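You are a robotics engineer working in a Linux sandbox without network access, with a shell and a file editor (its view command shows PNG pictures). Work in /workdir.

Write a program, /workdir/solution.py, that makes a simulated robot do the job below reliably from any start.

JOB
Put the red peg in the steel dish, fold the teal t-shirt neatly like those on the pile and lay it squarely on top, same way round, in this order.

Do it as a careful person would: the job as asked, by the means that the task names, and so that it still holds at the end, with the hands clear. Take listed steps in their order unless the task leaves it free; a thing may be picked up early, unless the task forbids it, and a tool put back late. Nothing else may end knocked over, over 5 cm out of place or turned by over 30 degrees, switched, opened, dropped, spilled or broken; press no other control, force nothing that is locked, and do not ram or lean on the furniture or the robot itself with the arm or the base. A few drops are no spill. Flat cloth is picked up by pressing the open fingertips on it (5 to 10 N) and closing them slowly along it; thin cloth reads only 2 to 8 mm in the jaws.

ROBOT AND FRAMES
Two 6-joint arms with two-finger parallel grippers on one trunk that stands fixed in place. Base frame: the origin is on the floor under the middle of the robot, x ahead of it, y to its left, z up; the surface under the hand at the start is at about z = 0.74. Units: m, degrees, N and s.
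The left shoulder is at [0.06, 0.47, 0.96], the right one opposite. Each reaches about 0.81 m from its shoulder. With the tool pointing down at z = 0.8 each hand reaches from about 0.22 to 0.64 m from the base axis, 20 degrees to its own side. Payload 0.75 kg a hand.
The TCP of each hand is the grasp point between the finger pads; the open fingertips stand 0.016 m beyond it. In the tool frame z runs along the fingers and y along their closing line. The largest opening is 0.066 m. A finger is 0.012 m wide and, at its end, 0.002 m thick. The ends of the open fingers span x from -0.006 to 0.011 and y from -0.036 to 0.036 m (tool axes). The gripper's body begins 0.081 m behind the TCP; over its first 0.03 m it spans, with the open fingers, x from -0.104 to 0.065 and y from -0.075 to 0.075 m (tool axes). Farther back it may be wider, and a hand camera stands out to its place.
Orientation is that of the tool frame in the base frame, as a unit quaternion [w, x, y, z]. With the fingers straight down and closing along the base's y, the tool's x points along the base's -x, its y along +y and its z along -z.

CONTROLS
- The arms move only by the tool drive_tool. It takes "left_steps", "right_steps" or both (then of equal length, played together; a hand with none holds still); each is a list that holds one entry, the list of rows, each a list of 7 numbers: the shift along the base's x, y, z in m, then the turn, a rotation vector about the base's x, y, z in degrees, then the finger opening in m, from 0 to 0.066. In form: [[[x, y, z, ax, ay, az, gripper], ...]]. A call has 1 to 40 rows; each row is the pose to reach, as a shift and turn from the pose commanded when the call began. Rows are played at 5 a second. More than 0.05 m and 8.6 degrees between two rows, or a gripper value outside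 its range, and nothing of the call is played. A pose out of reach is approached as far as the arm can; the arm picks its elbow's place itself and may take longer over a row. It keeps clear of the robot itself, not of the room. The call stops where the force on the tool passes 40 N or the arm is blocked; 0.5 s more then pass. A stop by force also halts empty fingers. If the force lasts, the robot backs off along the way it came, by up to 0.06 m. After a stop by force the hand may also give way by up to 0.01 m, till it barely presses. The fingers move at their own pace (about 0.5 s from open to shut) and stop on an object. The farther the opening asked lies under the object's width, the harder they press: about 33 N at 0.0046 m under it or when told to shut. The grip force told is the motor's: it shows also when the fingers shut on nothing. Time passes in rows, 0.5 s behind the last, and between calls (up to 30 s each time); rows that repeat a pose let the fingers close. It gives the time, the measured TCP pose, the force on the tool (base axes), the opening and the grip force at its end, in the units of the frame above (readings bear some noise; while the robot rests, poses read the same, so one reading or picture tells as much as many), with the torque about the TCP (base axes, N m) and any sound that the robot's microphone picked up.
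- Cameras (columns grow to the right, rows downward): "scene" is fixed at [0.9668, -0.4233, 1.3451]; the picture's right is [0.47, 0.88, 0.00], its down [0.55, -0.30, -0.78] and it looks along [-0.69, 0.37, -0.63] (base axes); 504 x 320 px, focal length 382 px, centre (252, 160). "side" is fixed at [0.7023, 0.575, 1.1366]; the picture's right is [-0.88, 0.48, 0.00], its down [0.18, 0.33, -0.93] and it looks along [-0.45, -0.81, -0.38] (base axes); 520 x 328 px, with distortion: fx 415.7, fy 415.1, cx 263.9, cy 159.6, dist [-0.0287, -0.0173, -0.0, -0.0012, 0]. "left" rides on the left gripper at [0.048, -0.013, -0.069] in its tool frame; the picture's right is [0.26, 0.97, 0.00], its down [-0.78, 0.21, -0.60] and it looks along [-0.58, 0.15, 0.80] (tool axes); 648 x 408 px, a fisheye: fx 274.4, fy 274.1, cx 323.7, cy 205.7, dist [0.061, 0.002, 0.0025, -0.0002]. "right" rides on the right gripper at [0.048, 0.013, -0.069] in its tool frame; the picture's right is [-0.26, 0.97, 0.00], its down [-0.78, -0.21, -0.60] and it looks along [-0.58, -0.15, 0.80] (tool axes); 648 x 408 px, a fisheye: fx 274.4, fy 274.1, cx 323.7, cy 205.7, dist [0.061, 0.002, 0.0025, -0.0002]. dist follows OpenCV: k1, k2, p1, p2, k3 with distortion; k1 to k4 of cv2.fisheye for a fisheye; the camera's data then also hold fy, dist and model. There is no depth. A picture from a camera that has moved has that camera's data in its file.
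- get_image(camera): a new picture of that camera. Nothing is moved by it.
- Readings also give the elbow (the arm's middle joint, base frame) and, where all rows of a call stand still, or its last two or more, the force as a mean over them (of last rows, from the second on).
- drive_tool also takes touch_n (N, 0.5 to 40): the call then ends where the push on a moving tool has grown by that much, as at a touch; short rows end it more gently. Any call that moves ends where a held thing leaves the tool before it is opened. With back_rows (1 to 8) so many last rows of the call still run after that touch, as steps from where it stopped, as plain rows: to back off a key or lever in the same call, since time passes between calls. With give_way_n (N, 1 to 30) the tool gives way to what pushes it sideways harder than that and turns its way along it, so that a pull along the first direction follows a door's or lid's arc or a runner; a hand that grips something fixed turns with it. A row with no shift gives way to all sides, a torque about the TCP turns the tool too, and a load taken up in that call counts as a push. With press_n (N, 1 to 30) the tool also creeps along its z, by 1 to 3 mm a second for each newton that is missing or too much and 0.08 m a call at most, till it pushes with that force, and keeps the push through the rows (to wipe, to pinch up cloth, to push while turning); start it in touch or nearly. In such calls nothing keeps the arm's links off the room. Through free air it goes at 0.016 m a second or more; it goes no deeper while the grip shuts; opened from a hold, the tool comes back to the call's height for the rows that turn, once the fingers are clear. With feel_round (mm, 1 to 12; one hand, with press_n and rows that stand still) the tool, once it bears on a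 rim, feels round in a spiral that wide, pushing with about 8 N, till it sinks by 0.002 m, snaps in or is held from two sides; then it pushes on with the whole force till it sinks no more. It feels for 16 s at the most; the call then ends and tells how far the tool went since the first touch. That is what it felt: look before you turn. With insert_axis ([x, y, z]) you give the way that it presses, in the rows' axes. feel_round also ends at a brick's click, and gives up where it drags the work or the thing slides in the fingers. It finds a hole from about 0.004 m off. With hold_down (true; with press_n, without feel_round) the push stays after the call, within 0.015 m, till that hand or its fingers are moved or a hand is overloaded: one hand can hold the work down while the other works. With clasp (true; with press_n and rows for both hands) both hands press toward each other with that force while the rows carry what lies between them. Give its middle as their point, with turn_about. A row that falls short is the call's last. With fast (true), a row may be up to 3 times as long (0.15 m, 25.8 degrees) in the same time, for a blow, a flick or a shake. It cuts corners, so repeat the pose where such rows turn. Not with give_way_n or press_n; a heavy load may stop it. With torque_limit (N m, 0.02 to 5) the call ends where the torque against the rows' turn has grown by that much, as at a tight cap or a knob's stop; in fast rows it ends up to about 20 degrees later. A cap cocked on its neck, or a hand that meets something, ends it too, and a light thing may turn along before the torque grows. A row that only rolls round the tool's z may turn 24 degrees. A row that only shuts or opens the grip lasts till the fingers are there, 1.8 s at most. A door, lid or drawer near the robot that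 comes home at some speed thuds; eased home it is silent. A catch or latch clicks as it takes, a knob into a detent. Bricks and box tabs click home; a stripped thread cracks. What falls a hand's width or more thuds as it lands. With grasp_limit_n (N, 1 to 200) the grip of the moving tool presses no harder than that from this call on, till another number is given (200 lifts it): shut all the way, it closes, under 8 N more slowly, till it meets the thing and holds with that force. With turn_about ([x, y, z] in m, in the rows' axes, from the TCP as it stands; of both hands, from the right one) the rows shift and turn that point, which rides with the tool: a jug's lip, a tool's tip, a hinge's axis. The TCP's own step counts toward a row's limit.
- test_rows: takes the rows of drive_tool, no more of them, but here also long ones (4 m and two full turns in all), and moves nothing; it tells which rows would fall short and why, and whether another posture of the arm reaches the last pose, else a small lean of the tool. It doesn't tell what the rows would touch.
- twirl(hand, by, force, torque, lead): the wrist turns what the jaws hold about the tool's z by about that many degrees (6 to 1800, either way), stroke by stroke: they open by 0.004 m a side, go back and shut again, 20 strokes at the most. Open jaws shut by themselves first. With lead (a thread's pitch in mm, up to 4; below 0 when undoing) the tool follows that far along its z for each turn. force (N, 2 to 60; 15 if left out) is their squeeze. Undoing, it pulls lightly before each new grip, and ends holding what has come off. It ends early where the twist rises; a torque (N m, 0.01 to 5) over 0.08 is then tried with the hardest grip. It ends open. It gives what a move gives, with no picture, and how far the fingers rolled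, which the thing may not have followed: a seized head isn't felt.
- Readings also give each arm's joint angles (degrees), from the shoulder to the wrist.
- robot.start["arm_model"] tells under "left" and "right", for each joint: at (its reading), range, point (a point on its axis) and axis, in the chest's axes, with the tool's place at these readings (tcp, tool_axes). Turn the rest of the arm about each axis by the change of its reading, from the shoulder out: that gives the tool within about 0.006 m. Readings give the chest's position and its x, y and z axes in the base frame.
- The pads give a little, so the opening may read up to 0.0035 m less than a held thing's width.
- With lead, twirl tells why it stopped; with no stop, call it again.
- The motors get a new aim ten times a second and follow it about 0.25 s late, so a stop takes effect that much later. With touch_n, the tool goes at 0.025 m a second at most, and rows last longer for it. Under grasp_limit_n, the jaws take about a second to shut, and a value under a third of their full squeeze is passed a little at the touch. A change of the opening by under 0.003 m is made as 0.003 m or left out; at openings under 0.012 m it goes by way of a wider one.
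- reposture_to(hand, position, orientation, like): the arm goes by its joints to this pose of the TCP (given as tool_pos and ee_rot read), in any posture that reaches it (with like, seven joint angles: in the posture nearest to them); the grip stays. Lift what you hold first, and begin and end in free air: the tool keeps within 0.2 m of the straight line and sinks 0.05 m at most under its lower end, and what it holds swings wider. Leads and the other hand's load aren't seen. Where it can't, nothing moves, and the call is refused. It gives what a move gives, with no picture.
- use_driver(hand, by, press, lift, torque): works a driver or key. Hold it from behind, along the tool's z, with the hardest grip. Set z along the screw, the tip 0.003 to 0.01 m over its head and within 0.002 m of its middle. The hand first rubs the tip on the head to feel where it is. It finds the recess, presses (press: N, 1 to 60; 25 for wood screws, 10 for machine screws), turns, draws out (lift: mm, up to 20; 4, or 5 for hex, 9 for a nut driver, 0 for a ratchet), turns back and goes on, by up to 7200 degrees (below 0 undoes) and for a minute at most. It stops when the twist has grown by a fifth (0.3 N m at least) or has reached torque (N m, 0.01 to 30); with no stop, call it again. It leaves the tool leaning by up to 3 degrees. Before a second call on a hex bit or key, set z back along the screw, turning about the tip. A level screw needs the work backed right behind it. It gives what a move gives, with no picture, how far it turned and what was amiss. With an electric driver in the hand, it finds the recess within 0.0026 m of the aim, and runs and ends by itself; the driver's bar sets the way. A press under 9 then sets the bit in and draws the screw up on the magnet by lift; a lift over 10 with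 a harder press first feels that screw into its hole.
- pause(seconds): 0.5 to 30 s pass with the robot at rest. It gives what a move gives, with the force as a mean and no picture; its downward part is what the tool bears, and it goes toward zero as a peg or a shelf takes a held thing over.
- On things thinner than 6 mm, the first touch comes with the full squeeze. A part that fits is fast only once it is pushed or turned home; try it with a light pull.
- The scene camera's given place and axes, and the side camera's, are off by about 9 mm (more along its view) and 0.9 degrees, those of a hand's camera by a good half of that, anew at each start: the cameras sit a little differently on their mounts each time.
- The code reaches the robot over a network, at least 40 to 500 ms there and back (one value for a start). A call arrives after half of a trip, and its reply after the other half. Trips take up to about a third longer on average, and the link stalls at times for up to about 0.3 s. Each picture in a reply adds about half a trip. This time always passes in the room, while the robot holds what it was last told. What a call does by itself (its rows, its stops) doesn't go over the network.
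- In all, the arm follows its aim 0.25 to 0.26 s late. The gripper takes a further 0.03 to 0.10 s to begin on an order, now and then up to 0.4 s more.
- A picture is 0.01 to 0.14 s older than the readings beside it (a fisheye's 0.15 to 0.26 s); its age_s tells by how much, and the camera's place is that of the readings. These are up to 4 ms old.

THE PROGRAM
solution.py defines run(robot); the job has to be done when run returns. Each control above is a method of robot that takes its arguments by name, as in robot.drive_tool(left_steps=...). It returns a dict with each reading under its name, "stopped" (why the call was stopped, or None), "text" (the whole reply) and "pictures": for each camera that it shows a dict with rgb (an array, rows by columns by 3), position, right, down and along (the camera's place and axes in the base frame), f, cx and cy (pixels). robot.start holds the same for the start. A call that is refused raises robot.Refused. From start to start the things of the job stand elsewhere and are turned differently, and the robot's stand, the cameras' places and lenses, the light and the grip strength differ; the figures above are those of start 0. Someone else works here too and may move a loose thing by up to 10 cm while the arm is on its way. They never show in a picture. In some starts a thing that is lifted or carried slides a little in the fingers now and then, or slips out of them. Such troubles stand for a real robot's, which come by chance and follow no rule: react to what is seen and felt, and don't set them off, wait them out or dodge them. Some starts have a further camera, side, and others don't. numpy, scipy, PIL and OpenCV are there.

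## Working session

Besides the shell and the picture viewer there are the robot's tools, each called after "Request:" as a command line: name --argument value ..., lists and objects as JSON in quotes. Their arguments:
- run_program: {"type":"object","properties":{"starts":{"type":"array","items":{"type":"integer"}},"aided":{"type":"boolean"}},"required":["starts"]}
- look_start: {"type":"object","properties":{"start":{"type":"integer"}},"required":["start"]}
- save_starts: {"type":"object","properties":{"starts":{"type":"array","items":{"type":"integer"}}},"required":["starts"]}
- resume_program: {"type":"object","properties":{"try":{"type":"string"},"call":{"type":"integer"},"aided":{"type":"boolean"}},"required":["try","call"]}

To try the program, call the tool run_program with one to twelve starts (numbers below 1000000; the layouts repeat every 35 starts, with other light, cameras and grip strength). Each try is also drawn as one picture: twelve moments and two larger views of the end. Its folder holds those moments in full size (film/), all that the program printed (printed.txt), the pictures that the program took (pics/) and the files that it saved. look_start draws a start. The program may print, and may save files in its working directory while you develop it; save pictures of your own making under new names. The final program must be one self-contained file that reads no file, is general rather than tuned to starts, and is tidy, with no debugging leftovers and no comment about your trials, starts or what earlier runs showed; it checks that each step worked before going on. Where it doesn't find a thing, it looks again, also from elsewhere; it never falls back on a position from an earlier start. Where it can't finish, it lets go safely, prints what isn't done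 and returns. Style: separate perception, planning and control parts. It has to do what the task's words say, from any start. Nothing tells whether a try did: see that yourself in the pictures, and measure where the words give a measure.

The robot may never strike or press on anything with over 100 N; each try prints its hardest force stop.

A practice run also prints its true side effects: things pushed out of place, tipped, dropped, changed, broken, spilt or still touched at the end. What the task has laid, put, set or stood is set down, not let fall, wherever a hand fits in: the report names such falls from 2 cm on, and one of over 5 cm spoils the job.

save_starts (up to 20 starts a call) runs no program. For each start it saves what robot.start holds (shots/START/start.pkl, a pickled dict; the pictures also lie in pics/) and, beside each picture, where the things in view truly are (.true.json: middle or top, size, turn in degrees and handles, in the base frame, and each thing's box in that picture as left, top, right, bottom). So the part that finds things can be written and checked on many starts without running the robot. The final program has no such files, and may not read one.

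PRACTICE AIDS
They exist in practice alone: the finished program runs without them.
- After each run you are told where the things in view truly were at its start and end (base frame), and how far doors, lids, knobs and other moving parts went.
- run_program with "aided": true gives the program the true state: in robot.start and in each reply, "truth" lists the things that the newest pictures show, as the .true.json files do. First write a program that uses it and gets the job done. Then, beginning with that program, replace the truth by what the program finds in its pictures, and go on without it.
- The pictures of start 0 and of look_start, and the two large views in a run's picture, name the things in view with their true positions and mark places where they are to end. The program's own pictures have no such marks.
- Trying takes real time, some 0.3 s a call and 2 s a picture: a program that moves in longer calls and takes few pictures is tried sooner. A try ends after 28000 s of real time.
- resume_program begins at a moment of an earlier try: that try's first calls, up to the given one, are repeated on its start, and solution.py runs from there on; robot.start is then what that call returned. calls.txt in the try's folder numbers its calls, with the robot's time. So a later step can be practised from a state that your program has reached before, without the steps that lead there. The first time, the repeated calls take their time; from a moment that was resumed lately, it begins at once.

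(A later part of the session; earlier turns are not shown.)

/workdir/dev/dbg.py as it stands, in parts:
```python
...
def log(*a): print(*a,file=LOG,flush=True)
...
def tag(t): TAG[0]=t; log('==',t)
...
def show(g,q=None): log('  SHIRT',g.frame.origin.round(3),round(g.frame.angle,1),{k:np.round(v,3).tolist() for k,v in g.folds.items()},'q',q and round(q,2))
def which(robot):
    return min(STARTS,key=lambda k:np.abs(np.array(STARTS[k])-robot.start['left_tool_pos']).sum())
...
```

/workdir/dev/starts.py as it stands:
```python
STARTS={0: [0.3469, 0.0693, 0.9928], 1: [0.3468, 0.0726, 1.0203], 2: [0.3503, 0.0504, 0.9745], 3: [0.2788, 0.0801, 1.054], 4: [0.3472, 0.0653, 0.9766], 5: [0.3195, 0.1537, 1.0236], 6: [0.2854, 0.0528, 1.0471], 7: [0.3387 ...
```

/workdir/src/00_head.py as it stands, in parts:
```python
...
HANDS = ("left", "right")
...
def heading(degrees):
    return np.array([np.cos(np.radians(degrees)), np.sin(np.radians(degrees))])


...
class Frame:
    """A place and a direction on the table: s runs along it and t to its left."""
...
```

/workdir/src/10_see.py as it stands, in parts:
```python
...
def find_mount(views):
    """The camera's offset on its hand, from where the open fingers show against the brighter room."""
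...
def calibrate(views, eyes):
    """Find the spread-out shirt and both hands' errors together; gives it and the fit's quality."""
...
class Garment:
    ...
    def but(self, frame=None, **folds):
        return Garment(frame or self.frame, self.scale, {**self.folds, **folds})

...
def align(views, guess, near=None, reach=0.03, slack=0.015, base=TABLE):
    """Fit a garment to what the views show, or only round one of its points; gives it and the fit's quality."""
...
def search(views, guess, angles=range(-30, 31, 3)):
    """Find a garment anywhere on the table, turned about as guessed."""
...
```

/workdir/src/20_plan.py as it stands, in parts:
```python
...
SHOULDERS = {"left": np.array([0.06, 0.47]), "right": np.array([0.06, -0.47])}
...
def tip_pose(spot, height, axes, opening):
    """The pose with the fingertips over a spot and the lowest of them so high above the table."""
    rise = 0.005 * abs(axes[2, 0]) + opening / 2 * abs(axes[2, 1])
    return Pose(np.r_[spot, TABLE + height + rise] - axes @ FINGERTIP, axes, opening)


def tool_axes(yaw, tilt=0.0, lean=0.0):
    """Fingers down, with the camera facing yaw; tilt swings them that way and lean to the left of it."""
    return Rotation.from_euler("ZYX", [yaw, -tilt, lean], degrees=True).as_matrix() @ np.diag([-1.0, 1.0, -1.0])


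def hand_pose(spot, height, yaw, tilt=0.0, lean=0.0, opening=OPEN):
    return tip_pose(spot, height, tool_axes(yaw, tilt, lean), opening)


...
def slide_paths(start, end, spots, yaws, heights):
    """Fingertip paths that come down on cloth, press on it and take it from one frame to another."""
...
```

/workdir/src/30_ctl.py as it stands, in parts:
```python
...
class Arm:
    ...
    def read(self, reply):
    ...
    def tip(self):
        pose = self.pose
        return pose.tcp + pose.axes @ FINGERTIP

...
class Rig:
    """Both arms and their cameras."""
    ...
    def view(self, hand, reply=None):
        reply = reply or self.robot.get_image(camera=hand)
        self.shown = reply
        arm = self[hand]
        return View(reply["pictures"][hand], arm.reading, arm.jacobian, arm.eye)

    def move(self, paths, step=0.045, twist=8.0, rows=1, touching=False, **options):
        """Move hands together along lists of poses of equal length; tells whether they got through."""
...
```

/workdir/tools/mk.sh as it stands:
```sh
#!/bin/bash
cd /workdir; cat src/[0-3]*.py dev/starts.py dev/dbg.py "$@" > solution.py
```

View /workdir/viz/m1.png

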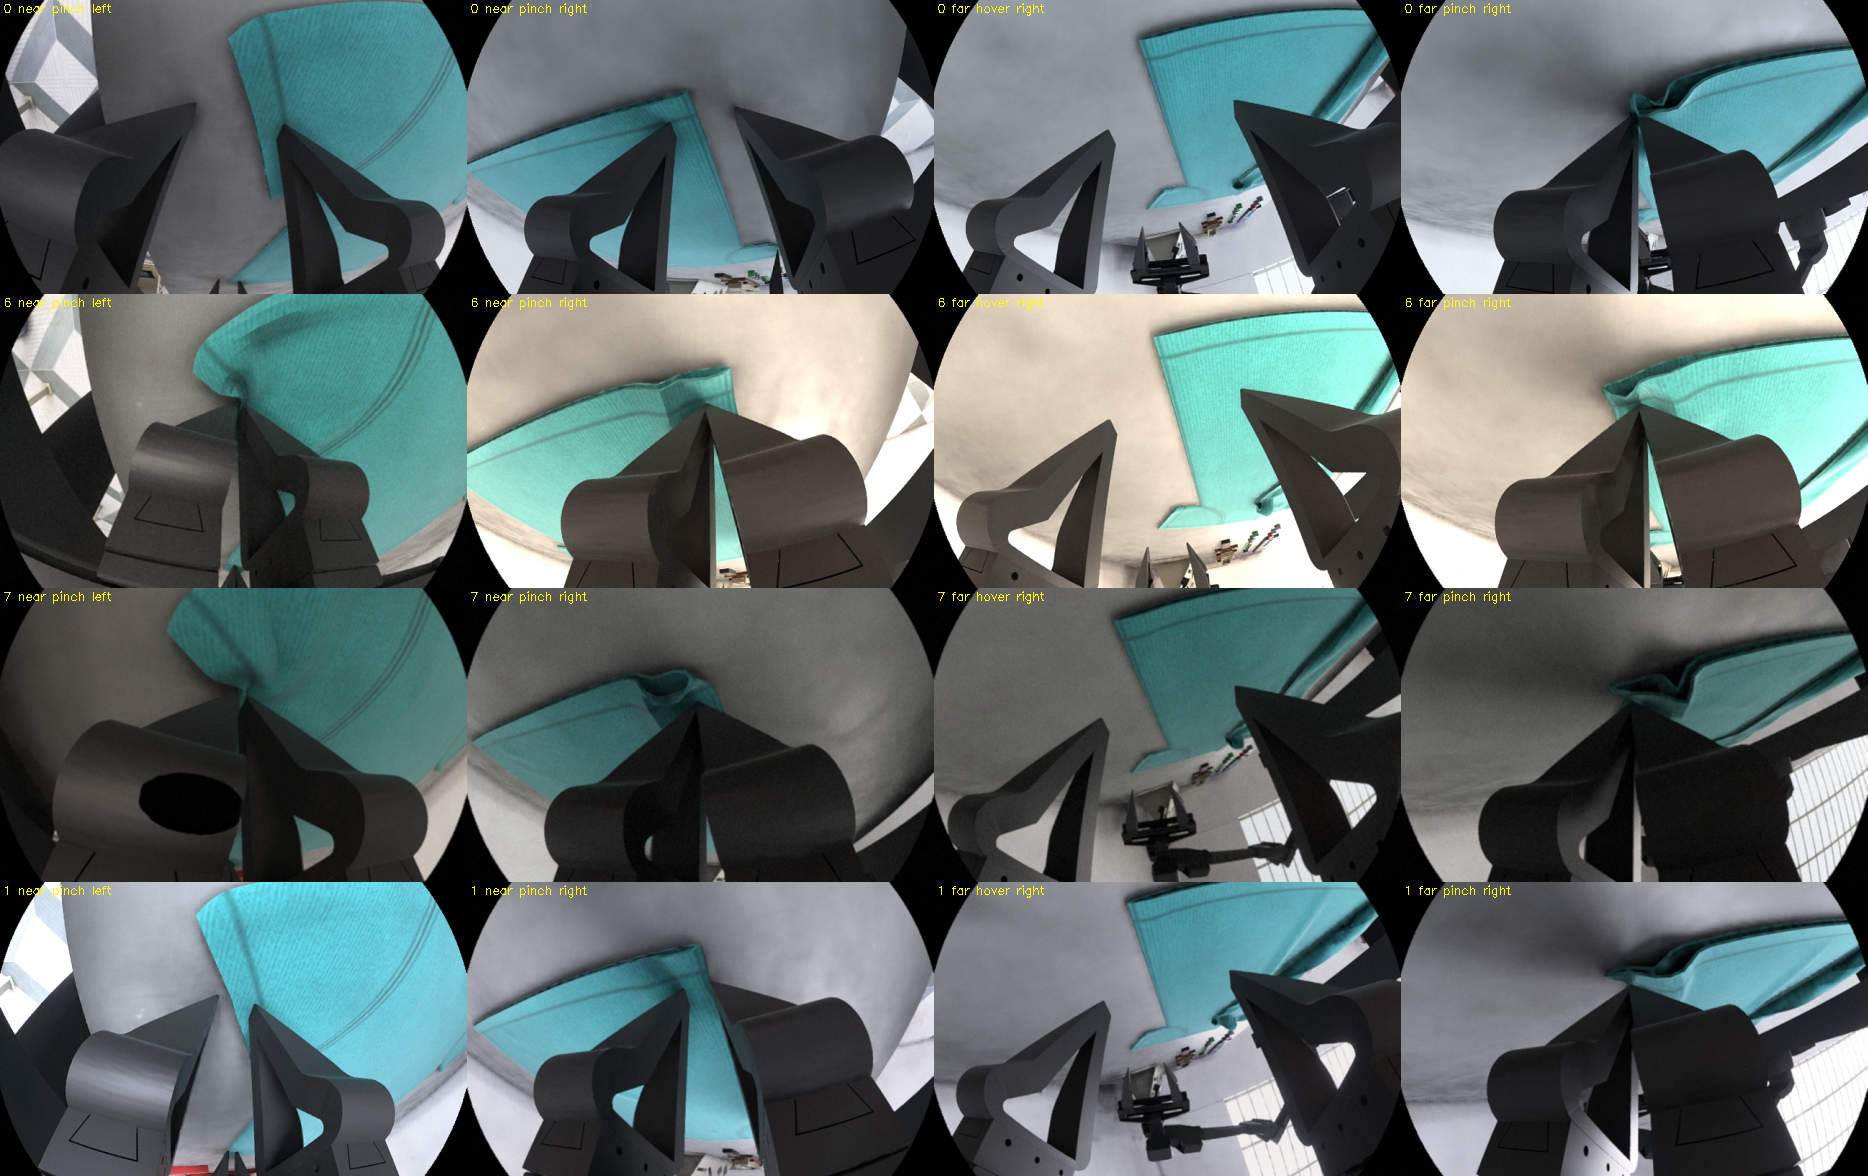

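```bash
cd /workdir && ls runs | sed 's/_start.*//' | uniq -c; cat dev/fold.py dev/e4.py | cut -c1-220; for d in runs/009*; do echo $d $(grep -A2 "bite {" $d/log.txt | grep -o "left tip.*w [0-9.]*" | sed 's/.* w //' | xargs) / $(grep -A4 "bite {" $d/log.txt | grep -o "right tip.*w [0-9.]*" | sed 's/.* w //' | xargs); done
```

```text
      1 003
      4 004
      6 005
      7 006
      6 007
      8 008
      8 009
def sidefold(c,F,sg,V,tag):
    w=V.get('w',0.0945); g=V.get('g',0.04); bite=V.get('bite',0.028); hf=V.get('hf',0.75); z1=V.get('z1',0.015)
    spots={'left':(0.30,0.237),'right':(V.get('sh',0.03),0.167)}
    Y={'left':F.ang-180,'right':F.ang}; T=V['tilt']
    def pose(h,t,z,gg,lean):
        roll=lean*sg*(1 if h=='right' else -1)
        return P(F(spots[h][0],sg*t),z,Y[h],T[h],gg,roll)
    tin={h:spots[h][1]-bite for h in spots}
    c.go(**{h:pose(h,tin[h]+g/2,0.04,g,0) for h in spots},step=0.045,turn=8)
    c.go(**{h:pose(h,tin[h]+g/2,-0.006,g,0) for h in spots},step=0.015,contact=True)
    keep=V.get('keep',1.0)
    tc={h:tin[h]+g/2*(1-keep) for h in spots}
    c.go(**{h:pose(h,tc[h],-0.006,0,0) for h in spots},n=8,contact=True)
    if V.get('pics',1): c.look('left',tag+' pinch'); c.look('right',tag+' pinch')
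    ways={h:[] for h in spots}; n=12
    for k in range(1,n+1):
        th=np.pi*k/n; u=(1-np.cos(th))/2
        for h in spots:
            r=tin[h]-w
            ways[h].append(pose(h,w+r*np.cos(th)+(tc[h]-tin[h])*(1-u)-V.get('over',0.0)*u,z1*u+0.004*(1-u)+hf*r*np.sin(th),0,V.get('lean',0)*u))
    c.go(**ways)
    if V.get('pics',1): c.look('left',tag+' over'); c.look('right',tag+' over')
    c.go(**{h:c.off(h,g=0.025) for h in spots},n=1)
    d=np.r_[-sg*F.v*0.015,0.035]
    c.go(**{h:[c.off(h,d),c.off(h,d+[0,0,0.05])] for h in spots})
def pose_from(c,G,pts):
    if getattr(c.robot,'fake',0): return G
    T={'hr':(0,-0.1665),'hl':(0,0.1665),'sl':(0.3465,0.2525),'sr':(0.3465,-0.2525),'n':(0.4343,0)}
    oc=c.sh['own_corners']; M={'hr':oc[0],'hl':oc[1],'sl':oc[2],'sr':oc[3],'n':c.sh['neck']}
    a=np.array([T[k] for k in pts]); b=np.array([M[k][:2] for k in pts]); A=a-a.mean(0); B=b-b.mean(0)
    ang=np.degrees(np.arctan2((A[:,0]*B[:,1]-A[:,1]*B[:,0]).sum(),(A*B).sum()))
    F=Frame((0,0),ang); F.o=b.mean(0)-F(*a.mean(0))
    log('FRAME',F.o.round(3),round(ang,1),'wanted',G.o,G.ang,{k:(round(float((M[k][:2]-F.o)@F.u),3),round(float((M[k][:2]-F.o)@F.v),3),M[k][2]) for k in M})
    return F
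def both(c,W,**kw): c.go(left=[w[0] for w in W],right=[w[1] for w in W],**kw)
def survey(c,tag,l=(0.30,0.17),r=(0.30,-0.15)):
    c.go(left=P(l,0.27,0,0,0.066),right=P(r,0.27,0,0,0.066)); c.look('left',tag); c.look('right',tag); c.look('scene',tag)
def slide(c,F,G,A,B,yl,yr,tl=(0,0),tr=(0,0),n=16,depth=0.004,g=0.04,z0=0.0):
    def at(w,z):
        H=Frame(F(0.24,0)+(G(0.24,0)-F(0.24,0))*w,F.ang+(G.ang-F.ang)*w); d=H.ang-F.ang
        return P(H(A[0]-0.24,A[1]),z,yl+d,tl[0]+(tl[1]-tl[0])*w,g),P(H(B[0]-0.24,B[1]),z,yr+d,tr[0]+(tr[1]-tr[0])*w,g)
    both(c,[at(0,0.05+z0)]); both(c,[at(0,z0-depth)],step=0.015)
    both(c,[at(w,z0-depth) for w in np.linspace(0,1,n+1)[1:]]+[at(1,z0+0.06)])
def sidefold(c,F,sg,V,tag):
    w=V.get('w',0.0945); g=V.get('g',0.04); bite=V.get('bite',0.028); hf=V.get('hf',0.75); z1=V.get('z1',0.015)
    spots={'left':(0.30,0.237),'right':(V.get('sh',0.03),0.167)}
    yaw=0 # closing along base y is yaw 0; we need closing across the shirt
    Y={'left':F.ang-180,'right':F.ang}; T=V.get('tilt',{'left':0,'right':0})
    def pose(h,t,z,gg,lean):
        roll=lean*sg*(1 if h=='right' else -1)
        return P(F(spots[h][0],sg*t),z,Y[h],T[h],gg,roll)
    tin={h:spots[h][1]-bite for h in spots}
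    c.go(**{h:pose(h,tin[h]+g/2,0.04,g,0) for h in spots})
    c.go(**{h:pose(h,tin[h]+g/2,-0.008,g,0) for h in spots},step=0.015)
    c.look('left',tag+' down'); c.look('right',tag+' down')
    keep=V.get('keep',1.0)
    tc={h:tin[h]+g/2*(1-keep) for h in spots}
    c.go(**{h:pose(h,tc[h],-0.008,0,0) for h in spots},n=8)
    c.look('left',tag+' pinch'); c.look('right',tag+' pinch')
    ways={h:[] for h in spots}; n=12
    for k in range(1,n+1):
        th=np.pi*k/n; u=(1-np.cos(th))/2
        for h in spots:
            r=tin[h]-w
            ways[h].append(pose(h,w+r*np.cos(th)+(tc[h]-tin[h])*(1-u)-V.get('over',0.0)*u,z1*u+0.004+hf*r*np.sin(th),0,V.get('lean',0)*u))
    c.go(**ways); c.look('left',tag+' over'); c.look('right',tag+' over'); c.look('scene',tag+' over')
    c.go(**{h:c.off(h,g=0.025) for h in spots},n=1)
    d=np.r_[-sg*F.v*0.03,0.03]
    c.go(**{h:[c.off(h,d),c.off(h,d+[0,0,0.06])] for h in spots})
    survey(c,tag)
def reach(c):
    def ok(**W):
        a={h+'_steps':[[[*map(float,p[0]-c.sent[h][0]),*map(float,rv(p[1]@c.sent[h][1].T)),p[2]] for p in w]] for h,w in W.items()}
        return c.robot.test_rows(**a)['text']
    log(ok(right=[P((0.35,-0.2),0.1,0)]))
    for yaw,tilt,roll in ((0,0,0),(90,0,0),(-90,0,0),(90,25,0),(90,0,20),(90,0,-20)):
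        for x in (0.26,0.24,0.22,0.2,0.18):
            t=ok(right=[P((x,-0.15),0.2,yaw,tilt,0.04,roll),P((x,-0.15),0,yaw,tilt,0.04,roll)]); log('plate',yaw,tilt,roll,x,t[:150])
            if 'short by' in t: break
    for y in (-0.33,-0.43):
      for yaw,tilt,roll in ((90,0,0),(-90,0,0),(0,0,0),(90,25,0),(-90,25,0)):
        for x in (0.28,0.25,0.22,0.2,0.18):
            t=ok(right=[P((0.4,y),0.25,yaw,tilt,0,roll),P((0.35,y),0.15,yaw,tilt,0,roll),P((x,y),0.08,yaw,tilt,0.0,roll)]); log('pile',y,yaw,tilt,roll,x,t[:150])
            if 'short by' in t: break
    for tilt in (0,15,30):
        for d in (0.16,0.13,0.11,0.09,0.075,0.06):
            t=ok(left=[P((0.4,0.25),0.15,-90,tilt),P((0.4,d),0,-90,tilt)],right=[P((0.4,-0.25),0.15,90,tilt),P((0.4,-d),0,90,tilt)]); log('pair',tilt,d,t[:150])
            if 'short by' in t: break
def run(robot):
    c=Ctl(robot); F=frame(truth(robot.start,'teal t-shirt')); k=which(robot)
    V={0:{},3:{'lean':30},6:{'keep':0.0},9:{'lean':30,'hf':0.5,'z1':0.008},7:{'lean':45,'bite':0.02},11:{'lean':30,'over':0.01,'hf':1.0}}.get(k)
    try:
        if V is None: return reach(c)
        G=Frame((0.50,-0.16),92)
        slide(c,F,G,(0.32,0.07),(0.07,-0.09),-40,30,(15,0),(20,10))
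        survey(c,'rot'); F=frame(c.sh)
        V['tilt']={'left':15,'right':15}
        sidefold(c,F,1,V,'near')
    finally: c.save()
runs/009_start0 0.0427 0.0019 0.0041 / 0.0326 0.0019 0.0048
runs/009_start1 0.018 / 0.013 0.0
runs/009_start11 0.0067 / 0.0052
runs/009_start3 0.0052 0.0037 / 0.0 0.0044
runs/009_start4 0.0041 0.0034 / 0.0 0.0
runs/009_start6 0.002 0.002 0.0046 / 0.0 0.0 0.0049
runs/009_start7 0.0056 0.0021 / 0.0 0.0
runs/009_start9 0.0426 0.0038 / 0.0323 0.0029
```

```bash
cd /workdir && cat > dev/common.py <<'E'
def legs(paths,i): return {h:p[i] for h,p in paths.items()}
def survey(rig,spots,yaws=(0,0),h=0.27,tilt=0):
    rig.move({k:hand_pose(p,h,y,tilt) for k,p,y in zip(HANDS,spots,yaws)})
    return [rig.view(k) for k in HANDS]
def do_calibrate(rig):
    tag('cal'); views=[rig.view(h,rig.robot.start) for h in HANDS]
    for l,r in ((((0.32,0.20),0.27,0,0),((0.30,-0.15),0.27,0,0)),(((0.50,0.22),0.20,0,12),((0.48,-0.14),0.20,20,15)),(((0.50,0.27),0.16,-80,20),((0.45,-0.10),0.18,80,25)),(((0.29,0.30),0.14,-60,10),((0.30,-0.05),0.14,60,15))):
        rig.move({'left':hand_pose(*l),'right':hand_pose(*r)}); views+=[rig.view(h) for h in HANDS]
    for h in HANDS: rig[h].eye.mount=find_mount([v for v in views if v.eye is rig[h].eye])
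    shirt,q=calibrate(views,[rig[h].eye for h in HANDS]); show(shirt,q); log('  scale',shirt.scale,[rig[h].eye.values.round(3) for h in HANDS])
    rig.views=views
    return shirt
def slide(rig,shirt,G,spots,yaws,press=-0.007):
    P=slide_paths(shirt.frame,G,spots,yaws,(shirt.thickness,press+shirt.thickness/2))
    rig.move(legs(P,0)); rig.move(legs(P,1),step=0.03,touching=True)
    return shirt.but(G)
def relocate(rig,shirt,spots,t,**kw):
    tag(t); s,q=search(survey(rig,spots,**kw),shirt); show(s,q); return s
E
cat > dev/x2.py <<'E'
PV=[dict(b=.02,g=.04),dict(b=.03,g=.045),dict(b=.03,g=.045,n=7),dict(b=.04,g=.055),dict(b=.038,g=.03,mid=1),dict(b=.038,g=.03,mid=1,n=7),
    dict(b=.025,g=.04,l=15),dict(b=.025,g=.04,l=30),dict(b=.03,g=.045,t=15),dict(b=.02,g=.035,l=40,scoop=1)]
def trial(rig,shirt,specs,k,name):
    V=PV[k]; b,g,l=V['b'],V['g'],V.get('l',0)
    def pose(h,F,inside,z,op):
        s,t,a,f=specs[h]; inw=F.angle+a
        return tip_pose(F(s,t)+inside*heading(inw),z,tool_axes(inw+90*f,V.get('t',0),-f*l),op)
    c=np.cos(np.radians(l)); a0=b-g/2*c if not V.get('scoop') else -0.012+g/2*c; a1=a0 if V.get('mid') else b
    rig.move({h:pose(h,shirt.frame,a0,0.04,0.06) for h in specs}); tag(name+' hover')
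    Fs={h:align([rig.view(h)],shirt,near=specs[h][:2],reach=0.015,slack=0.003)[0].frame for h in specs}
    rig.move({h:pose(h,Fs[h],a0,0.016,g) for h in specs})
    D={h:-(0.003+0.006*np.clip((np.linalg.norm(rig[h].tip[:2]-SHOULDERS[h])-0.3)/0.28,0,1)) for h in specs}; kw={}
    if V.get('n'): D={h:0.006 for h in specs}; kw=dict(press_n=V['n'])
    rig.move({h:pose(h,Fs[h],a0,D[h],g) for h in specs},step=0.01,touching=True)
    if kw:
        rig.move({h:[pose(h,Fs[h],a0,D[h],g)]*5+[pose(h,Fs[h],a0+(a1-a0)*w,D[h],g*(1-w)) for w in np.linspace(0,1,9)[1:]] for h in specs},touching=True,**kw)
    else:
        if V.get('scoop'): rig.move({h:pose(h,Fs[h],b+g/2*c,D[h],g) for h in specs},rows=5,touching=True)
        rig.move({h:pose(h,Fs[h],a1,D[h],0) for h in specs},rows=8,touching=True)
    w0={h:(rig[h].reading.opening,rig[h].tip[2]) for h in specs}
    rig.move({h:pose(h,Fs[h],a1+0.012,0.045,0) for h in specs},step=0.02)
    tag(f'L{k} {name}'); [rig.view(h) for h in specs]
    for h in specs: log('RES',k,name,h,round(w0[h][0]*1000,1),round(rig[h].reading.opening*1000,1),round(w0[h][1],4))
    rig.move({h:[pose(h,Fs[h],0.012,0.012,0),pose(h,Fs[h],0.01,0.010,0.025),pose(h,Fs[h],0.0,0.010,0.025),pose(h,Fs[h],-0.02,0.01,0.025),pose(h,Fs[h],-0.03,0.05,0.04)] for h in specs},step=0.02)
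def main(robot):
    rig=Rig(robot); o=[0,3,6,7,9,11,4,1].index(which(robot)); shirt=do_calibrate(rig)
    for i,s in enumerate((0.025,0.22,0.12,0.07,0.17)):
        trial(rig,shirt,{'left':(s,0.167,-90,1),'right':(s,-0.167,90,-1)},(i+o*3)%10,f'side{i}')
    tag('slide1'); shirt=slide(rig,shirt,Frame((0.42,-0.11),88),{'left':(0.33,0.07),'right':(0.06,-0.07)},{'left':-30,'right':10})
    shirt=relocate(rig,shirt,((0.31,0.18),(0.31,-0.13)),'rot')
    for i,(t,L) in enumerate(((0.14,(0.41,0.14,-158,1)),(-0.10,(0.436,0,180,1)),(0.02,(0.415,-0.13,158,1)),(0.08,(0.428,0.098,-158,1)),(-0.04,(0.43,-0.09,158,1)))):
        trial(rig,shirt,{'left':L,'right':(0,t,0,-1)},(i+5+o*3)%10,f'hem{i}')
E
tools/mk.sh dev/common.py dev/x2.py && python3 tools/dry.py 0,3,6,7,9,11,4,1
```

```text
start 0 clock 115
   == L0 side0 2   UNREACHABLE right [ 0.527 -0.005  0.796] 0.029 [45. 70. 22.  0. 80. 30.]
   == side1 hover 15   UNREACHABLE right [0.524 0.006 0.747] 0.035 [46. 70. 31.  0. 70. 31.]
   == L1 side1 10   UNREACHABLE right [ 0.534 -0.031  0.766] 0.024 [43. 70. 28.  0. 76. 28.]
   == L3 side3 1   UNREACHABLE right [ 0.474 -0.003  0.796] 0.011 [48. 70. 22.  0. 85. 33.]
   == side4 hover 15   UNREACHABLE right [ 0.474 -0.003  0.747] 0.014 [48. 70. 31.  0. 75. 33.]
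   == L4 side4 8   UNREACHABLE right [ 0.48  -0.025  0.766] 0.006 [47. 70. 28.  0. 81. 31.]
start 3 clock 114
   == L3 side0 2   UNREACHABLE right [ 0.529 -0.014  0.796] 0.026 [44. 70. 22.  0. 80. 36.]
   == side1 hover 15   UNREACHABLE right [ 0.529 -0.014  0.747] 0.03 [44. 70. 31.  0. 71. 36.]
   == L4 side1 10   UNREACHABLE right [ 0.535 -0.056  0.766] 0.015 [41. 70. 28.  0. 78. 33.]
start 6 clock 115
   == side0 hover 5   WRIST left [0.271 0.303 0.754] [ 30.  16. 146.  53.  15. -14.]
   == L6 side0 1   UNREACHABLE right [0.51  0.015 0.809] 0.001 [40. 70. 25. 27. 70. 26.]
   == side1 hover 15   UNREACHABLE right [0.509 0.024 0.75 ] 0.01 [41. 70. 36. 29. 58. 21.]
   == L7 side1 6   UNREACHABLE right [0.51  0.018 0.77 ] 0.005 [40. 70. 32. 28. 63. 22.]
   == L9 side3 1   UNREACHABLE right [0.46  0.009 0.796] 0.011 [50. 70. 22.  0. 85. 42.]
   == side4 hover 15   UNREACHABLE right [0.459 0.018 0.747] 0.018 [51. 70. 31.  0. 74. 43.]
   == L0 side4 8   UNREACHABLE right [ 0.463 -0.011  0.766] 0.006 [49. 70. 28.  0. 81. 40.]
   == hem1 hover 9   UNREACHABLE right [ 0.525 -0.086  0.762] 0.002 [40. 70. 29.  0. 81. 41.]
   == L2 hem1 2   UNREACHABLE right [ 0.525 -0.092  0.779] 0.0 [39. 69. 27.  0. 84. 41.]
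start 7 clock 114
   == cal 2   PLATE left [0.223 0.247 0.812]
   == side0 hover 20   PLATE left [0.228 0.219 0.758]
   == L9 side0 8   PLATE left [0.219 0.268 0.77 ]
   == side1 hover 8   UNREACHABLE right [ 0.472 -0.037  0.747] 0.001 [46. 70. 31.  0. 78. 36.]
   == L0 side1 1   UNREACHABLE right [ 0.471 -0.035  0.784] 0.0 [47. 68. 28.  0. 84. 37.]
   == L4 hem0 1   UNREACHABLE right [ 0.525 -0.091  0.796] 0.0 [39. 68. 25.  0. 86. 41.]
   == hem1 hover 18   UNREACHABLE right [ 0.525 -0.091  0.762] 0.001 [39. 70. 29.  0. 81. 41.]
   == L5 hem1 2   UNREACHABLE right [ 0.525 -0.094  0.779] 0.0 [39. 68. 29.  0. 83. 41.]
start 9 clock 114
   == cal 3   PLATE left [0.23  0.319 0.807]
   == side0 hover 18   PLATE left [0.223 0.313 0.762]
   == L2 side0 9   PLATE left [0.222 0.329 0.766]
   == L2 side0 1   UNREACHABLE right [0.444 0.026 0.796] 0.013 [52. 70. 22.  0. 84. 47.]
   == side1 hover 15   UNREACHABLE right [0.443 0.039 0.747] 0.021 [53. 70. 31.  0. 73. 48.]
   == L3 side1 8   UNREACHABLE right [0.446 0.013 0.766] 0.009 [51. 70. 28.  0. 80. 46.]
start 11 clock 115
   == hem1 hover 11   UNREACHABLE right [ 0.525 -0.089  0.747] 0.002 [39. 70. 31.  0. 78. 41.]
   == L1 hem1 2   UNREACHABLE right [ 0.525 -0.092  0.779] 0.0 [39. 69. 27.  0. 84. 41.]
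start 4 clock 115
   == cal 4   PLATE left [0.218 0.287 0.809]
   == cal 5   PLATE right [ 0.256 -0.035  0.82 ]
   == side0 hover 15   PLATE left [0.21  0.275 0.755]
   == side0 hover 15   PLATE right [ 0.242 -0.02   0.751]
   == L8 side0 10   PLATE left [0.205 0.313 0.768]
   == L8 side0 9   PLATE right [ 0.244 -0.039  0.768]
   == L8 side0 1   WRIST left [0.271 0.323 0.809] [ 31.  -1. 152.  18.  14.  21.]
   == L3 hem0 1   UNREACHABLE right [ 0.525 -0.091  0.796] 0.0 [39. 68. 25.  0. 86. 41.]
   == hem1 hover 15   UNREACHABLE right [ 0.525 -0.091  0.747] 0.002 [39. 70. 31.  0. 78. 41.]
   == L4 hem1 2   UNREACHABLE right [ 0.525 -0.094  0.779] 0.0 [39. 68. 29.  0. 83. 41.]
start 1 clock 115
   == L1 side0 1   UNREACHABLE right [ 0.479 -0.029  0.796] 0.003 [46. 70. 22.  0. 87. 39.]
   == side1 hover 18   UNREACHABLE right [ 0.477 -0.021  0.762] 0.007 [47. 70. 28.  0. 80. 40.]
   == L2 side1 5   UNREACHABLE right [ 0.478 -0.025  0.768] 0.006 [47. 70. 27.  0. 81. 39.]
   == hem0 hover 9   WRIST left [0.302 0.296 0.755] [ 29.  18. 141.  45.  14.   6.]
```

```bash
cd /workdir && python3 - <<'E'
s=open('dev/x2.py').read()
s=s.replace("    for i,s in enumerate((0.025,0.22,0.12,0.07,0.17)):","    tag('slide0'); shirt=slide(rig,shirt,Frame((0.275,0.0),0),{'left':(0.2,0.12),'right':(0.09,-0.13)},{'left':-10,'right':20})\n    shirt=relocate(rig,shirt,((0.31,0.18),(0.31,-0.13)),'mid')\n    for i,s in enumerate((0.025,0.22,0.12,0.07,0.17)):")
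s=s.replace("Frame((0.42,-0.11),88),{'left':(0.33,0.07),'right':(0.06,-0.07)},{'left':-30,'right':10}","Frame((0.40,-0.13),88),{'left':(0.25,0.12),'right':(0.06,-0.07)},{'left':-30,'right':10}").replace("((0.14,(0.41","((0.125,(0.41").replace("(0.41,0.14,-158,1)","(0.418,0.12,-158,1)").replace("(0.428,0.098,-158,1)","(0.432,0.085,-158,1)")
open('dev/x2.py','w').write(s)
E
tools/mk.sh dev/common.py dev/x2.py && python3 tools/dry.py 0,3,6,7,9,11,4,1 | cut -c1-120
```

```text
start 0 clock 122
start 3 clock 121
start 6 clock 123
start 7 clock 121
start 9 clock 122
start 11 clock 122
start 4 clock 123
start 1 clock 122
   == hem0 hover 10   WRIST left [0.303 0.283 0.755] [ 32.  18. 139.  43.  14.  11.]
```

Request:
run_program --starts '[0,3,6,7,9,11,4,1]' --aided true

```text
start 0: the program ran to its end; ended at 195 s after 123 calls; force stops 2, the hardest at 42 N; side effects: none; picture: runs/010_start0/film.png
truly, at the start (base frame, m): red peg middle [0.318, -0.205, 0.748], turned -177.0 degrees; tee dish top [0.56, -0.35, 0.744], turned -90.0 degrees; teal t-shirt middle [0.492, 0.151, 0.742], its own corners (two of the hem, then the upper outer ends) [[0.312, -0.07, 0.742], [0.225, 0.252, 0.742], [0.537, 0.425, 0.743], [0.668, -0.062, 0.743]], the middle of its top edge [0.688, 0.204, 0.742], 100% lying open; folded orange t-shirt middle [0.345, -0.433, 0.792], turned -87.0 degrees; folded yellow t-shirt middle [0.358, -0.431, 0.771], turned -86.0 degrees; steel dish middle [0.56, -0.35, 0.754], turned -90.0 degrees; folded red t-shirt middle [0.351, -0.428, 0.75], turned -89.0 degrees; red peg box middle [0.43, -0.605, 0.755], turned -3.0 degrees; yellow laundry soap middle [0.295, -0.605, 0.755], turned 3.0 degrees; green starch box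 middle [0.42, -0.7, 0.756], turned 1.0 degrees; purple whitener bottle middle [0.53, -0.71, 0.775], turned -90.0 degrees
truly, at the end (base frame, m): red peg middle [0.319, -0.21, 0.748], turned -172.0 degrees; tee dish top [0.56, -0.35, 0.744], turned -90.0 degrees; teal t-shirt middle [0.384, 0.072, 0.742], its own corners (two of the hem, then the upper outer ends) [[0.503, -0.167, 0.753], [0.207, -0.135, 0.742], [0.18, 0.217, 0.708], [0.643, 0.149, 0.742]], the middle of its top edge [0.411, 0.271, 0.742], 97% lying open; folded orange t-shirt middle [0.345, -0.433, 0.792], turned -87.0 degrees; folded yellow t-shirt middle [0.358, -0.431, 0.771], turned -86.0 degrees; folded red t-shirt middle [0.351, -0.428, 0.75], turned -89.0 degrees; steel dish middle [0.56, -0.35, 0.754], turned -90.0 degrees; green key cap middle [0.37, 0.485, 0.75], turned 180.0 degrees; black display block middle [0.465, 0.54, 0.746], turned -90.0 degrees; silver key cap middle [0.37, 0.54, 0.75], turned 180.0 degrees; silver key cap middle [0.295, 0.485, 0.75], turned 180.0 degrees; silver key cap middle [0.295, 0.54, 0.75], turned 180.0 degrees; silver key cap middle [0.37, 0.595, 0.75], turned 180.0 degrees; red key cap middle [0.295, 0.595, 0.75], turned 180.0 degrees; red peg box middle [0.43, -0.605, 0.755], turned -3.0 degrees; yellow laundry soap middle [0.295, -0.605, 0.755], turned 3.0 degrees

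start 3: the program ran to its end; ended at 157 s after 123 calls; force stops 4, the hardest at 46 N; side effects: none; picture: runs/010_start3/film.png
truly, at the start (base frame, m): red peg middle [0.437, -0.194, 0.748], turned 38.0 degrees; tee dish top [0.56, -0.35, 0.744], turned -90.0 degrees; teal t-shirt middle [0.517, 0.13, 0.742], its own corners (two of the hem, then the upper outer ends) [[0.31, -0.066, 0.742], [0.265, 0.264, 0.742], [0.597, 0.395, 0.743], [0.665, -0.105, 0.743]], the middle of its top edge [0.718, 0.157, 0.742], 100% lying open; folded orange t-shirt middle [0.342, -0.424, 0.792], turned -88.0 degrees; folded yellow t-shirt middle [0.355, -0.423, 0.771], turned -87.0 degrees; folded red t-shirt middle [0.347, -0.42, 0.75], turned -90.0 degrees; steel dish middle [0.56, -0.35, 0.754], turned -90.0 degrees
truly, at the end (base frame, m): red peg middle [0.451, -0.203, 0.748], turned 28.0 degrees; tee dish top [0.56, -0.35, 0.744], turned -90.0 degrees; teal t-shirt middle [0.408, 0.098, 0.743], its own corners (two of the hem, then the upper outer ends) [[0.512, -0.143, 0.751], [0.21, -0.095, 0.743], [0.191, 0.25, 0.741], [0.664, 0.172, 0.741]], the middle of its top edge [0.448, 0.293, 0.742], 96% lying open; folded orange t-shirt middle [0.342, -0.424, 0.792], turned -88.0 degrees; folded red t-shirt middle [0.347, -0.42, 0.75], turned -90.0 degrees; folded yellow t-shirt middle [0.355, -0.423, 0.771], turned -87.0 degrees; steel dish middle [0.56, -0.35, 0.754], turned -90.0 degrees; green key cap middle [0.37, 0.485, 0.75], turned 180.0 degrees; black display block middle [0.465, 0.54, 0.746], turned -90.0 degrees; silver key cap middle [0.37, 0.54, 0.75], turned 180.0 degrees; silver key cap middle [0.295, 0.485, 0.75], turned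 180.0 degrees; silver key cap middle [0.37, 0.595, 0.75], turned 180.0 degrees; silver key cap middle [0.295, 0.54, 0.75], turned 180.0 degrees; red key cap middle [0.295, 0.595, 0.75], turned 180.0 degrees; red peg box middle [0.43, -0.605, 0.755], turned -3.0 degrees; yellow laundry soap middle [0.295, -0.605, 0.755], turned 3.0 degrees

start 6: the program ran to its end; ended at 164 s after 123 calls; force stops 4, the hardest at 40 N; side effects: none; picture: runs/010_start6/film.png
truly, at the start (base frame, m): red peg middle [0.283, -0.172, 0.748], turned -126.0 degrees; tee dish top [0.56, -0.35, 0.744], turned -90.0 degrees; teal t-shirt middle [0.493, 0.182, 0.742], its own corners (two of the hem, then the upper outer ends) [[0.288, -0.016, 0.742], [0.24, 0.314, 0.742], [0.571, 0.448, 0.743], [0.643, -0.052, 0.743]], the middle of its top edge [0.694, 0.211, 0.742], 100% lying open; folded orange t-shirt middle [0.343, -0.39, 0.792], turned -87.0 degrees; folded yellow t-shirt middle [0.356, -0.388, 0.771], turned -86.0 degrees; folded red t-shirt middle [0.349, -0.385, 0.75], turned -88.0 degrees; steel dish middle [0.56, -0.35, 0.754], turned -90.0 degrees; yellow laundry soap middle [0.295, -0.605, 0.755], turned 3.0 degrees; red peg box middle [0.43, -0.605, 0.755], turned -3.0 degrees
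truly, at the end (base frame, m): red peg middle [0.3, -0.215, 0.748], turned -152.0 degrees; tee dish top [0.56, -0.35, 0.744], turned -90.0 degrees; teal t-shirt middle [0.367, 0.046, 0.742], its own corners (two of the hem, then the upper outer ends) [[0.483, -0.192, 0.754], [0.205, -0.158, 0.742], [0.178, 0.181, 0.689], [0.622, 0.134, 0.743]], the middle of its top edge [0.39, 0.244, 0.742], 95% lying open; folded orange t-shirt middle [0.343, -0.39, 0.792], turned -87.0 degrees; folded yellow t-shirt middle [0.356, -0.388, 0.771], turned -86.0 degrees; folded red t-shirt middle [0.349, -0.385, 0.75], turned -88.0 degrees; steel dish middle [0.56, -0.35, 0.754], turned -90.0 degrees; green key cap middle [0.37, 0.485, 0.75], turned 180.0 degrees; black display block middle [0.465, 0.54, 0.746], turned -90.0 degrees; silver key cap middle [0.295, 0.485, 0.75], turned 180.0 degrees; silver key cap middle [0.37, 0.54, 0.75], turned -180.0 degrees; silver key cap middle [0.295, 0.54, 0.75], turned -180.0 degrees; silver key cap middle [0.37, 0.595, 0.75], turned 180.0 degrees; red peg box middle [0.43, -0.605, 0.755], turned -3.0 degrees; yellow laundry soap middle [0.295, -0.605, 0.755], turned 3.0 degrees; red key cap middle [0.295, 0.595, 0.75], turned 180.0 degrees

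start 7: the program ran to its end; ended at 169 s after 123 calls; force stops 10, the hardest at 54 N; side effects: none; picture: runs/010_start7/film.png
truly, at the start (base frame, m): red peg middle [0.386, -0.184, 0.748], turned 26.0 degrees; tee dish top [0.51, -0.35, 0.744], turned -90.0 degrees; teal t-shirt middle [0.453, 0.11, 0.742], its own corners (two of the hem, then the upper outer ends) [[0.254, -0.095, 0.742], [0.196, 0.233, 0.742], [0.522, 0.378, 0.743], [0.61, -0.118, 0.743]], the middle of its top edge [0.653, 0.145, 0.742], 100% lying open; folded orange t-shirt middle [0.302, -0.422, 0.792], turned -91.0 degrees; folded yellow t-shirt middle [0.313, -0.425, 0.771], turned -90.0 degrees; steel dish middle [0.51, -0.35, 0.754], turned -90.0 degrees; folded red t-shirt middle [0.306, -0.421, 0.75], turned -93.0 degrees; red peg box middle [0.38, -0.605, 0.755], turned -3.0 degrees; yellow laundry soap middle [0.245, -0.605, 0.755], turned 3.0 degrees
truly, at the end (base frame, m): red peg middle [0.412, -0.205, 0.747], turned 13.0 degrees; tee dish top [0.51, -0.35, 0.744], turned -90.0 degrees; teal t-shirt middle [0.425, 0.158, 0.746], its own corners (two of the hem, then the upper outer ends) [[0.538, -0.093, 0.743], [0.222, -0.001, 0.747], [0.301, 0.341, 0.741], [0.623, 0.248, 0.741]], the middle of its top edge [0.495, 0.312, 0.746], 76% lying open; steel dish middle [0.51, -0.35, 0.754], turned -90.0 degrees; black display block middle [0.415, 0.54, 0.746], turned -90.0 degrees; green key cap middle [0.32, 0.485, 0.75], turned 180.0 degrees; folded orange t-shirt middle [0.302, -0.422, 0.792], turned -91.0 degrees; folded yellow t-shirt middle [0.313, -0.425, 0.771], turned -90.0 degrees; folded red t-shirt middle [0.306, -0.421, 0.75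], turned -93.0 degrees; silver key cap middle [0.32, 0.54, 0.75], turned 180.0 degrees; silver key cap middle [0.245, 0.485, 0.75], turned 180.0 degrees; silver key cap middle [0.245, 0.54, 0.75], turned 180.0 degrees; red key cap middle [0.245, 0.595, 0.75], turned 180.0 degrees; red peg box middle [0.38, -0.605, 0.755], turned -3.0 degrees; yellow laundry soap middle [0.245, -0.605, 0.755], turned 3.0 degrees

start 9: the program ran to its end; ended at 144 s after 123 calls; force stops 1, the hardest at 57 N; side effects: none; picture: runs/010_start9/film.png
truly, at the start (base frame, m): red peg middle [0.332, -0.154, 0.748], turned -148.0 degrees; tee dish top [0.51, -0.3, 0.744], turned -90.0 degrees; teal t-shirt middle [0.438, 0.18, 0.742], its own corners (two of the hem, then the upper outer ends) [[0.222, -0.006, 0.742], [0.193, 0.326, 0.742], [0.531, 0.442, 0.743], [0.574, -0.061, 0.743]], the middle of its top edge [0.64, 0.198, 0.742], 100% lying open; folded orange t-shirt middle [0.297, -0.328, 0.792], turned -95.0 degrees; folded yellow t-shirt middle [0.307, -0.334, 0.771], turned -94.0 degrees; folded red t-shirt middle [0.301, -0.33, 0.75], turned -97.0 degrees; steel dish middle [0.51, -0.3, 0.754], turned -90.0 degrees; red peg box middle [0.38, -0.555, 0.755], turned -3.0 degrees; yellow laundry soap middle [0.245, -0.555, 0.755], turned 3.0 degrees
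truly, at the end (base frame, m): red peg middle [0.341, -0.198, 0.748], turned -178.0 degrees; tee dish top [0.51, -0.3, 0.744], turned -90.0 degrees; teal t-shirt middle [0.371, 0.077, 0.744], its own corners (two of the hem, then the upper outer ends) [[0.449, -0.181, 0.753], [0.174, -0.089, 0.742], [0.179, 0.262, 0.741], [0.626, 0.092, 0.741]], the middle of its top edge [0.431, 0.264, 0.742], 95% lying open; folded orange t-shirt middle [0.289, -0.317, 0.792], turned -96.0 degrees; steel dish middle [0.51, -0.3, 0.754], turned -90.0 degrees; folded red t-shirt middle [0.296, -0.363, 0.75], turned -97.0 degrees; folded yellow t-shirt middle [0.299, -0.382, 0.771], turned -95.0 degrees; green key cap middle [0.32, 0.535, 0.75], turned 180.0 degrees; black display block middle [0.415, 0.59, 0.746], turned -90.0 degrees; silver key cap middle [0.32, 0.59, 0.75], turned 180.0 degrees; silver key cap middle [0.245, 0.59, 0.75], turned 180.0 degrees; silver key cap middle [0.32, 0.645, 0.75], turned 180.0 degrees; red peg box middle [0.38, -0.555, 0.755], turned -3.0 degrees; yellow laundry soap middle [0.245, -0.555, 0.755], turned 3.0 degrees; red key cap middle [0.245, 0.645, 0.75], turned 180.0 degrees

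start 11: the program ran to its end; ended at 160 s after 123 calls; force stops 3, the hardest at 40 N; side effects: none; picture: runs/010_start11/film.png
truly, at the start (base frame, m): red peg middle [0.444, -0.211, 0.748], turned -60.0 degrees; tee dish top [0.56, -0.35, 0.744], turned -90.0 degrees; teal t-shirt middle [0.471, 0.111, 0.742], its own corners (two of the hem, then the upper outer ends) [[0.265, -0.086, 0.742], [0.219, 0.243, 0.742], [0.55, 0.377, 0.743], [0.62, -0.123, 0.743]], the middle of its top edge [0.672, 0.139, 0.742], 100% lying open; folded orange t-shirt middle [0.344, -0.411, 0.792], turned -87.0 degrees; folded yellow t-shirt middle [0.357, -0.41, 0.771], turned -86.0 degrees; folded red t-shirt middle [0.351, -0.407, 0.75], turned -89.0 degrees; steel dish middle [0.56, -0.35, 0.754], turned -90.0 degrees; red peg box middle [0.43, -0.605, 0.755], turned -3.0 degrees; yellow laundry soap middle [0.295, -0.605, 0.755], turned 3.0 degrees
truly, at the end (base frame, m): red peg middle [0.472, -0.223, 0.748], turned -90.0 degrees; tee dish top [0.56, -0.35, 0.744], turned -90.0 degrees; teal t-shirt middle [0.389, 0.068, 0.743], its own corners (two of the hem, then the upper outer ends) [[0.507, -0.152, 0.748], [0.242, -0.146, 0.742], [0.173, 0.176, 0.713], [0.627, 0.157, 0.741]], the middle of its top edge [0.401, 0.27, 0.742], 92% lying open; folded orange t-shirt middle [0.344, -0.411, 0.792], turned -87.0 degrees; folded red t-shirt middle [0.351, -0.407, 0.75], turned -89.0 degrees; folded yellow t-shirt middle [0.357, -0.41, 0.771], turned -86.0 degrees; steel dish middle [0.56, -0.35, 0.754], turned -90.0 degrees; green key cap middle [0.37, 0.485, 0.75], turned 180.0 degrees; black display block middle [0.465, 0.54, 0.746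], turned -90.0 degrees; silver key cap middle [0.295, 0.485, 0.75], turned 180.0 degrees; silver key cap middle [0.37, 0.54, 0.75], turned 180.0 degrees; silver key cap middle [0.295, 0.54, 0.75], turned 180.0 degrees; silver key cap middle [0.37, 0.595, 0.75], turned 180.0 degrees; red key cap middle [0.295, 0.595, 0.75], turned 180.0 degrees; red peg box middle [0.43, -0.605, 0.755], turned -3.0 degrees; yellow laundry soap middle [0.295, -0.605, 0.755], turned 3.0 degrees

start 4: the program ran to its end; ended at 143 s after 123 calls; force stops 3, the hardest at 43 N; side effects: none; picture: runs/010_start4/film.png
truly, at the start (base frame, m): red peg middle [0.341, -0.177, 0.748], turned 46.0 degrees; tee dish top [0.51, -0.35, 0.744], turned -90.0 degrees; teal t-shirt middle [0.431, 0.15, 0.742], its own corners (two of the hem, then the upper outer ends) [[0.219, -0.041, 0.742], [0.183, 0.29, 0.742], [0.518, 0.413, 0.743], [0.573, -0.089, 0.743]], the middle of its top edge [0.633, 0.172, 0.742], 100% lying open; steel dish middle [0.51, -0.35, 0.754], turned -90.0 degrees; folded orange t-shirt middle [0.294, -0.401, 0.792], turned -92.0 degrees; red peg box middle [0.38, -0.605, 0.755], turned -3.0 degrees; folded yellow t-shirt middle [0.305, -0.403, 0.771], turned -91.0 degrees; folded red t-shirt middle [0.298, -0.4, 0.75], turned -93.0 degrees; purple whitener bottle middle [0.48, -0.71, 0.775], turned -90.0 degrees; green starch box middle [0.37, -0.7, 0.756], turned 1.0 degrees; yellow laundry soap middle [0.245, -0.605, 0.755], turned 3.0 degrees; blue detergent bar middle [0.24, -0.7, 0.753], turned -2.0 degrees; leaflet middle [0.714, -0.81, 0.873], turned -90.0 degrees
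truly, at the end (base frame, m): red peg middle [0.341, -0.205, 0.748], turned 35.0 degrees; tee dish top [0.51, -0.35, 0.744], turned -90.0 degrees; teal t-shirt middle [0.365, 0.093, 0.744], its own corners (two of the hem, then the upper outer ends) [[0.449, -0.163, 0.752], [0.159, -0.076, 0.742], [0.197, 0.274, 0.743], [0.611, 0.132, 0.741]], the middle of its top edge [0.401, 0.278, 0.742], 89% lying open; green key cap middle [0.32, 0.485, 0.75], turned 180.0 degrees; black display block middle [0.415, 0.54, 0.746], turned -90.0 degrees; folded orange t-shirt middle [0.294, -0.401, 0.792], turned -92.0 degrees; silver key cap middle [0.245, 0.485, 0.75], turned 180.0 degrees; folded yellow t-shirt middle [0.305, -0.403, 0.771], turned -91.0 degrees; folded red t-shirt middle [0.298, -0.4, 0.75], turned -93.0 degrees; silver key cap middle [0.32, 0.54, 0.75], turned -180.0 degrees; steel dish middle [0.51, -0.35, 0.754], turned -90.0 degrees; silver key cap middle [0.245, 0.54, 0.75], turned -180.0 degrees; silver key cap middle [0.32, 0.595, 0.75], turned 180.0 degrees; red key cap middle [0.245, 0.595, 0.75], turned 180.0 degrees; red peg box middle [0.38, -0.605, 0.755], turned -3.0 degrees; yellow laundry soap middle [0.245, -0.605, 0.755], turned 3.0 degrees

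start 1: the program ran to its end; ended at 153 s after 123 calls; force stops 4, the hardest at 65 N; side effects: none; picture: runs/010_start1/film.png
truly, at the start (base frame, m): red peg middle [0.264, -0.159, 0.748], turned -177.0 degrees; tee dish top [0.56, -0.35, 0.744], turned -90.0 degrees; teal t-shirt middle [0.465, 0.13, 0.742], its own corners (two of the hem, then the upper outer ends) [[0.257, -0.065, 0.742], [0.214, 0.265, 0.742], [0.547, 0.395, 0.743], [0.611, -0.106, 0.743]], the middle of its top edge [0.666, 0.156, 0.742], 100% lying open; folded orange t-shirt middle [0.358, -0.343, 0.792], turned -92.0 degrees; folded yellow t-shirt middle [0.369, -0.346, 0.771], turned -91.0 degrees; folded red t-shirt middle [0.362, -0.342, 0.75], turned -93.0 degrees; steel dish middle [0.56, -0.35, 0.754], turned -90.0 degrees; red peg box middle [0.43, -0.605, 0.755], turned -3.0 degrees; yellow laundry soap middle [0.295, -0.605, 0.755], turned 3.0 degrees
truly, at the end (base frame, m): red peg middle [0.261, -0.19, 0.748], turned -145.0 degrees; tee dish top [0.56, -0.35, 0.744], turned -90.0 degrees; teal t-shirt middle [0.375, 0.056, 0.743], its own corners (two of the hem, then the upper outer ends) [[0.475, -0.189, 0.751], [0.181, -0.124, 0.745], [0.179, 0.231, 0.717], [0.633, 0.092, 0.741]], the middle of its top edge [0.427, 0.242, 0.742], 94% lying open; folded yellow t-shirt middle [0.368, -0.351, 0.771], turned -92.0 degrees; folded red t-shirt middle [0.362, -0.346, 0.75], turned -94.0 degrees; folded orange t-shirt middle [0.342, -0.361, 0.792], turned -104.0 degrees; steel dish middle [0.56, -0.35, 0.754], turned -90.0 degrees; green key cap middle [0.37, 0.485, 0.75], turned 180.0 degrees; black display block middle [0.465, 0.54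, 0.746], turned -90.0 degrees; red peg box middle [0.43, -0.605, 0.755], turned -3.0 degrees; yellow laundry soap middle [0.295, -0.605, 0.755], turned 3.0 degrees
```

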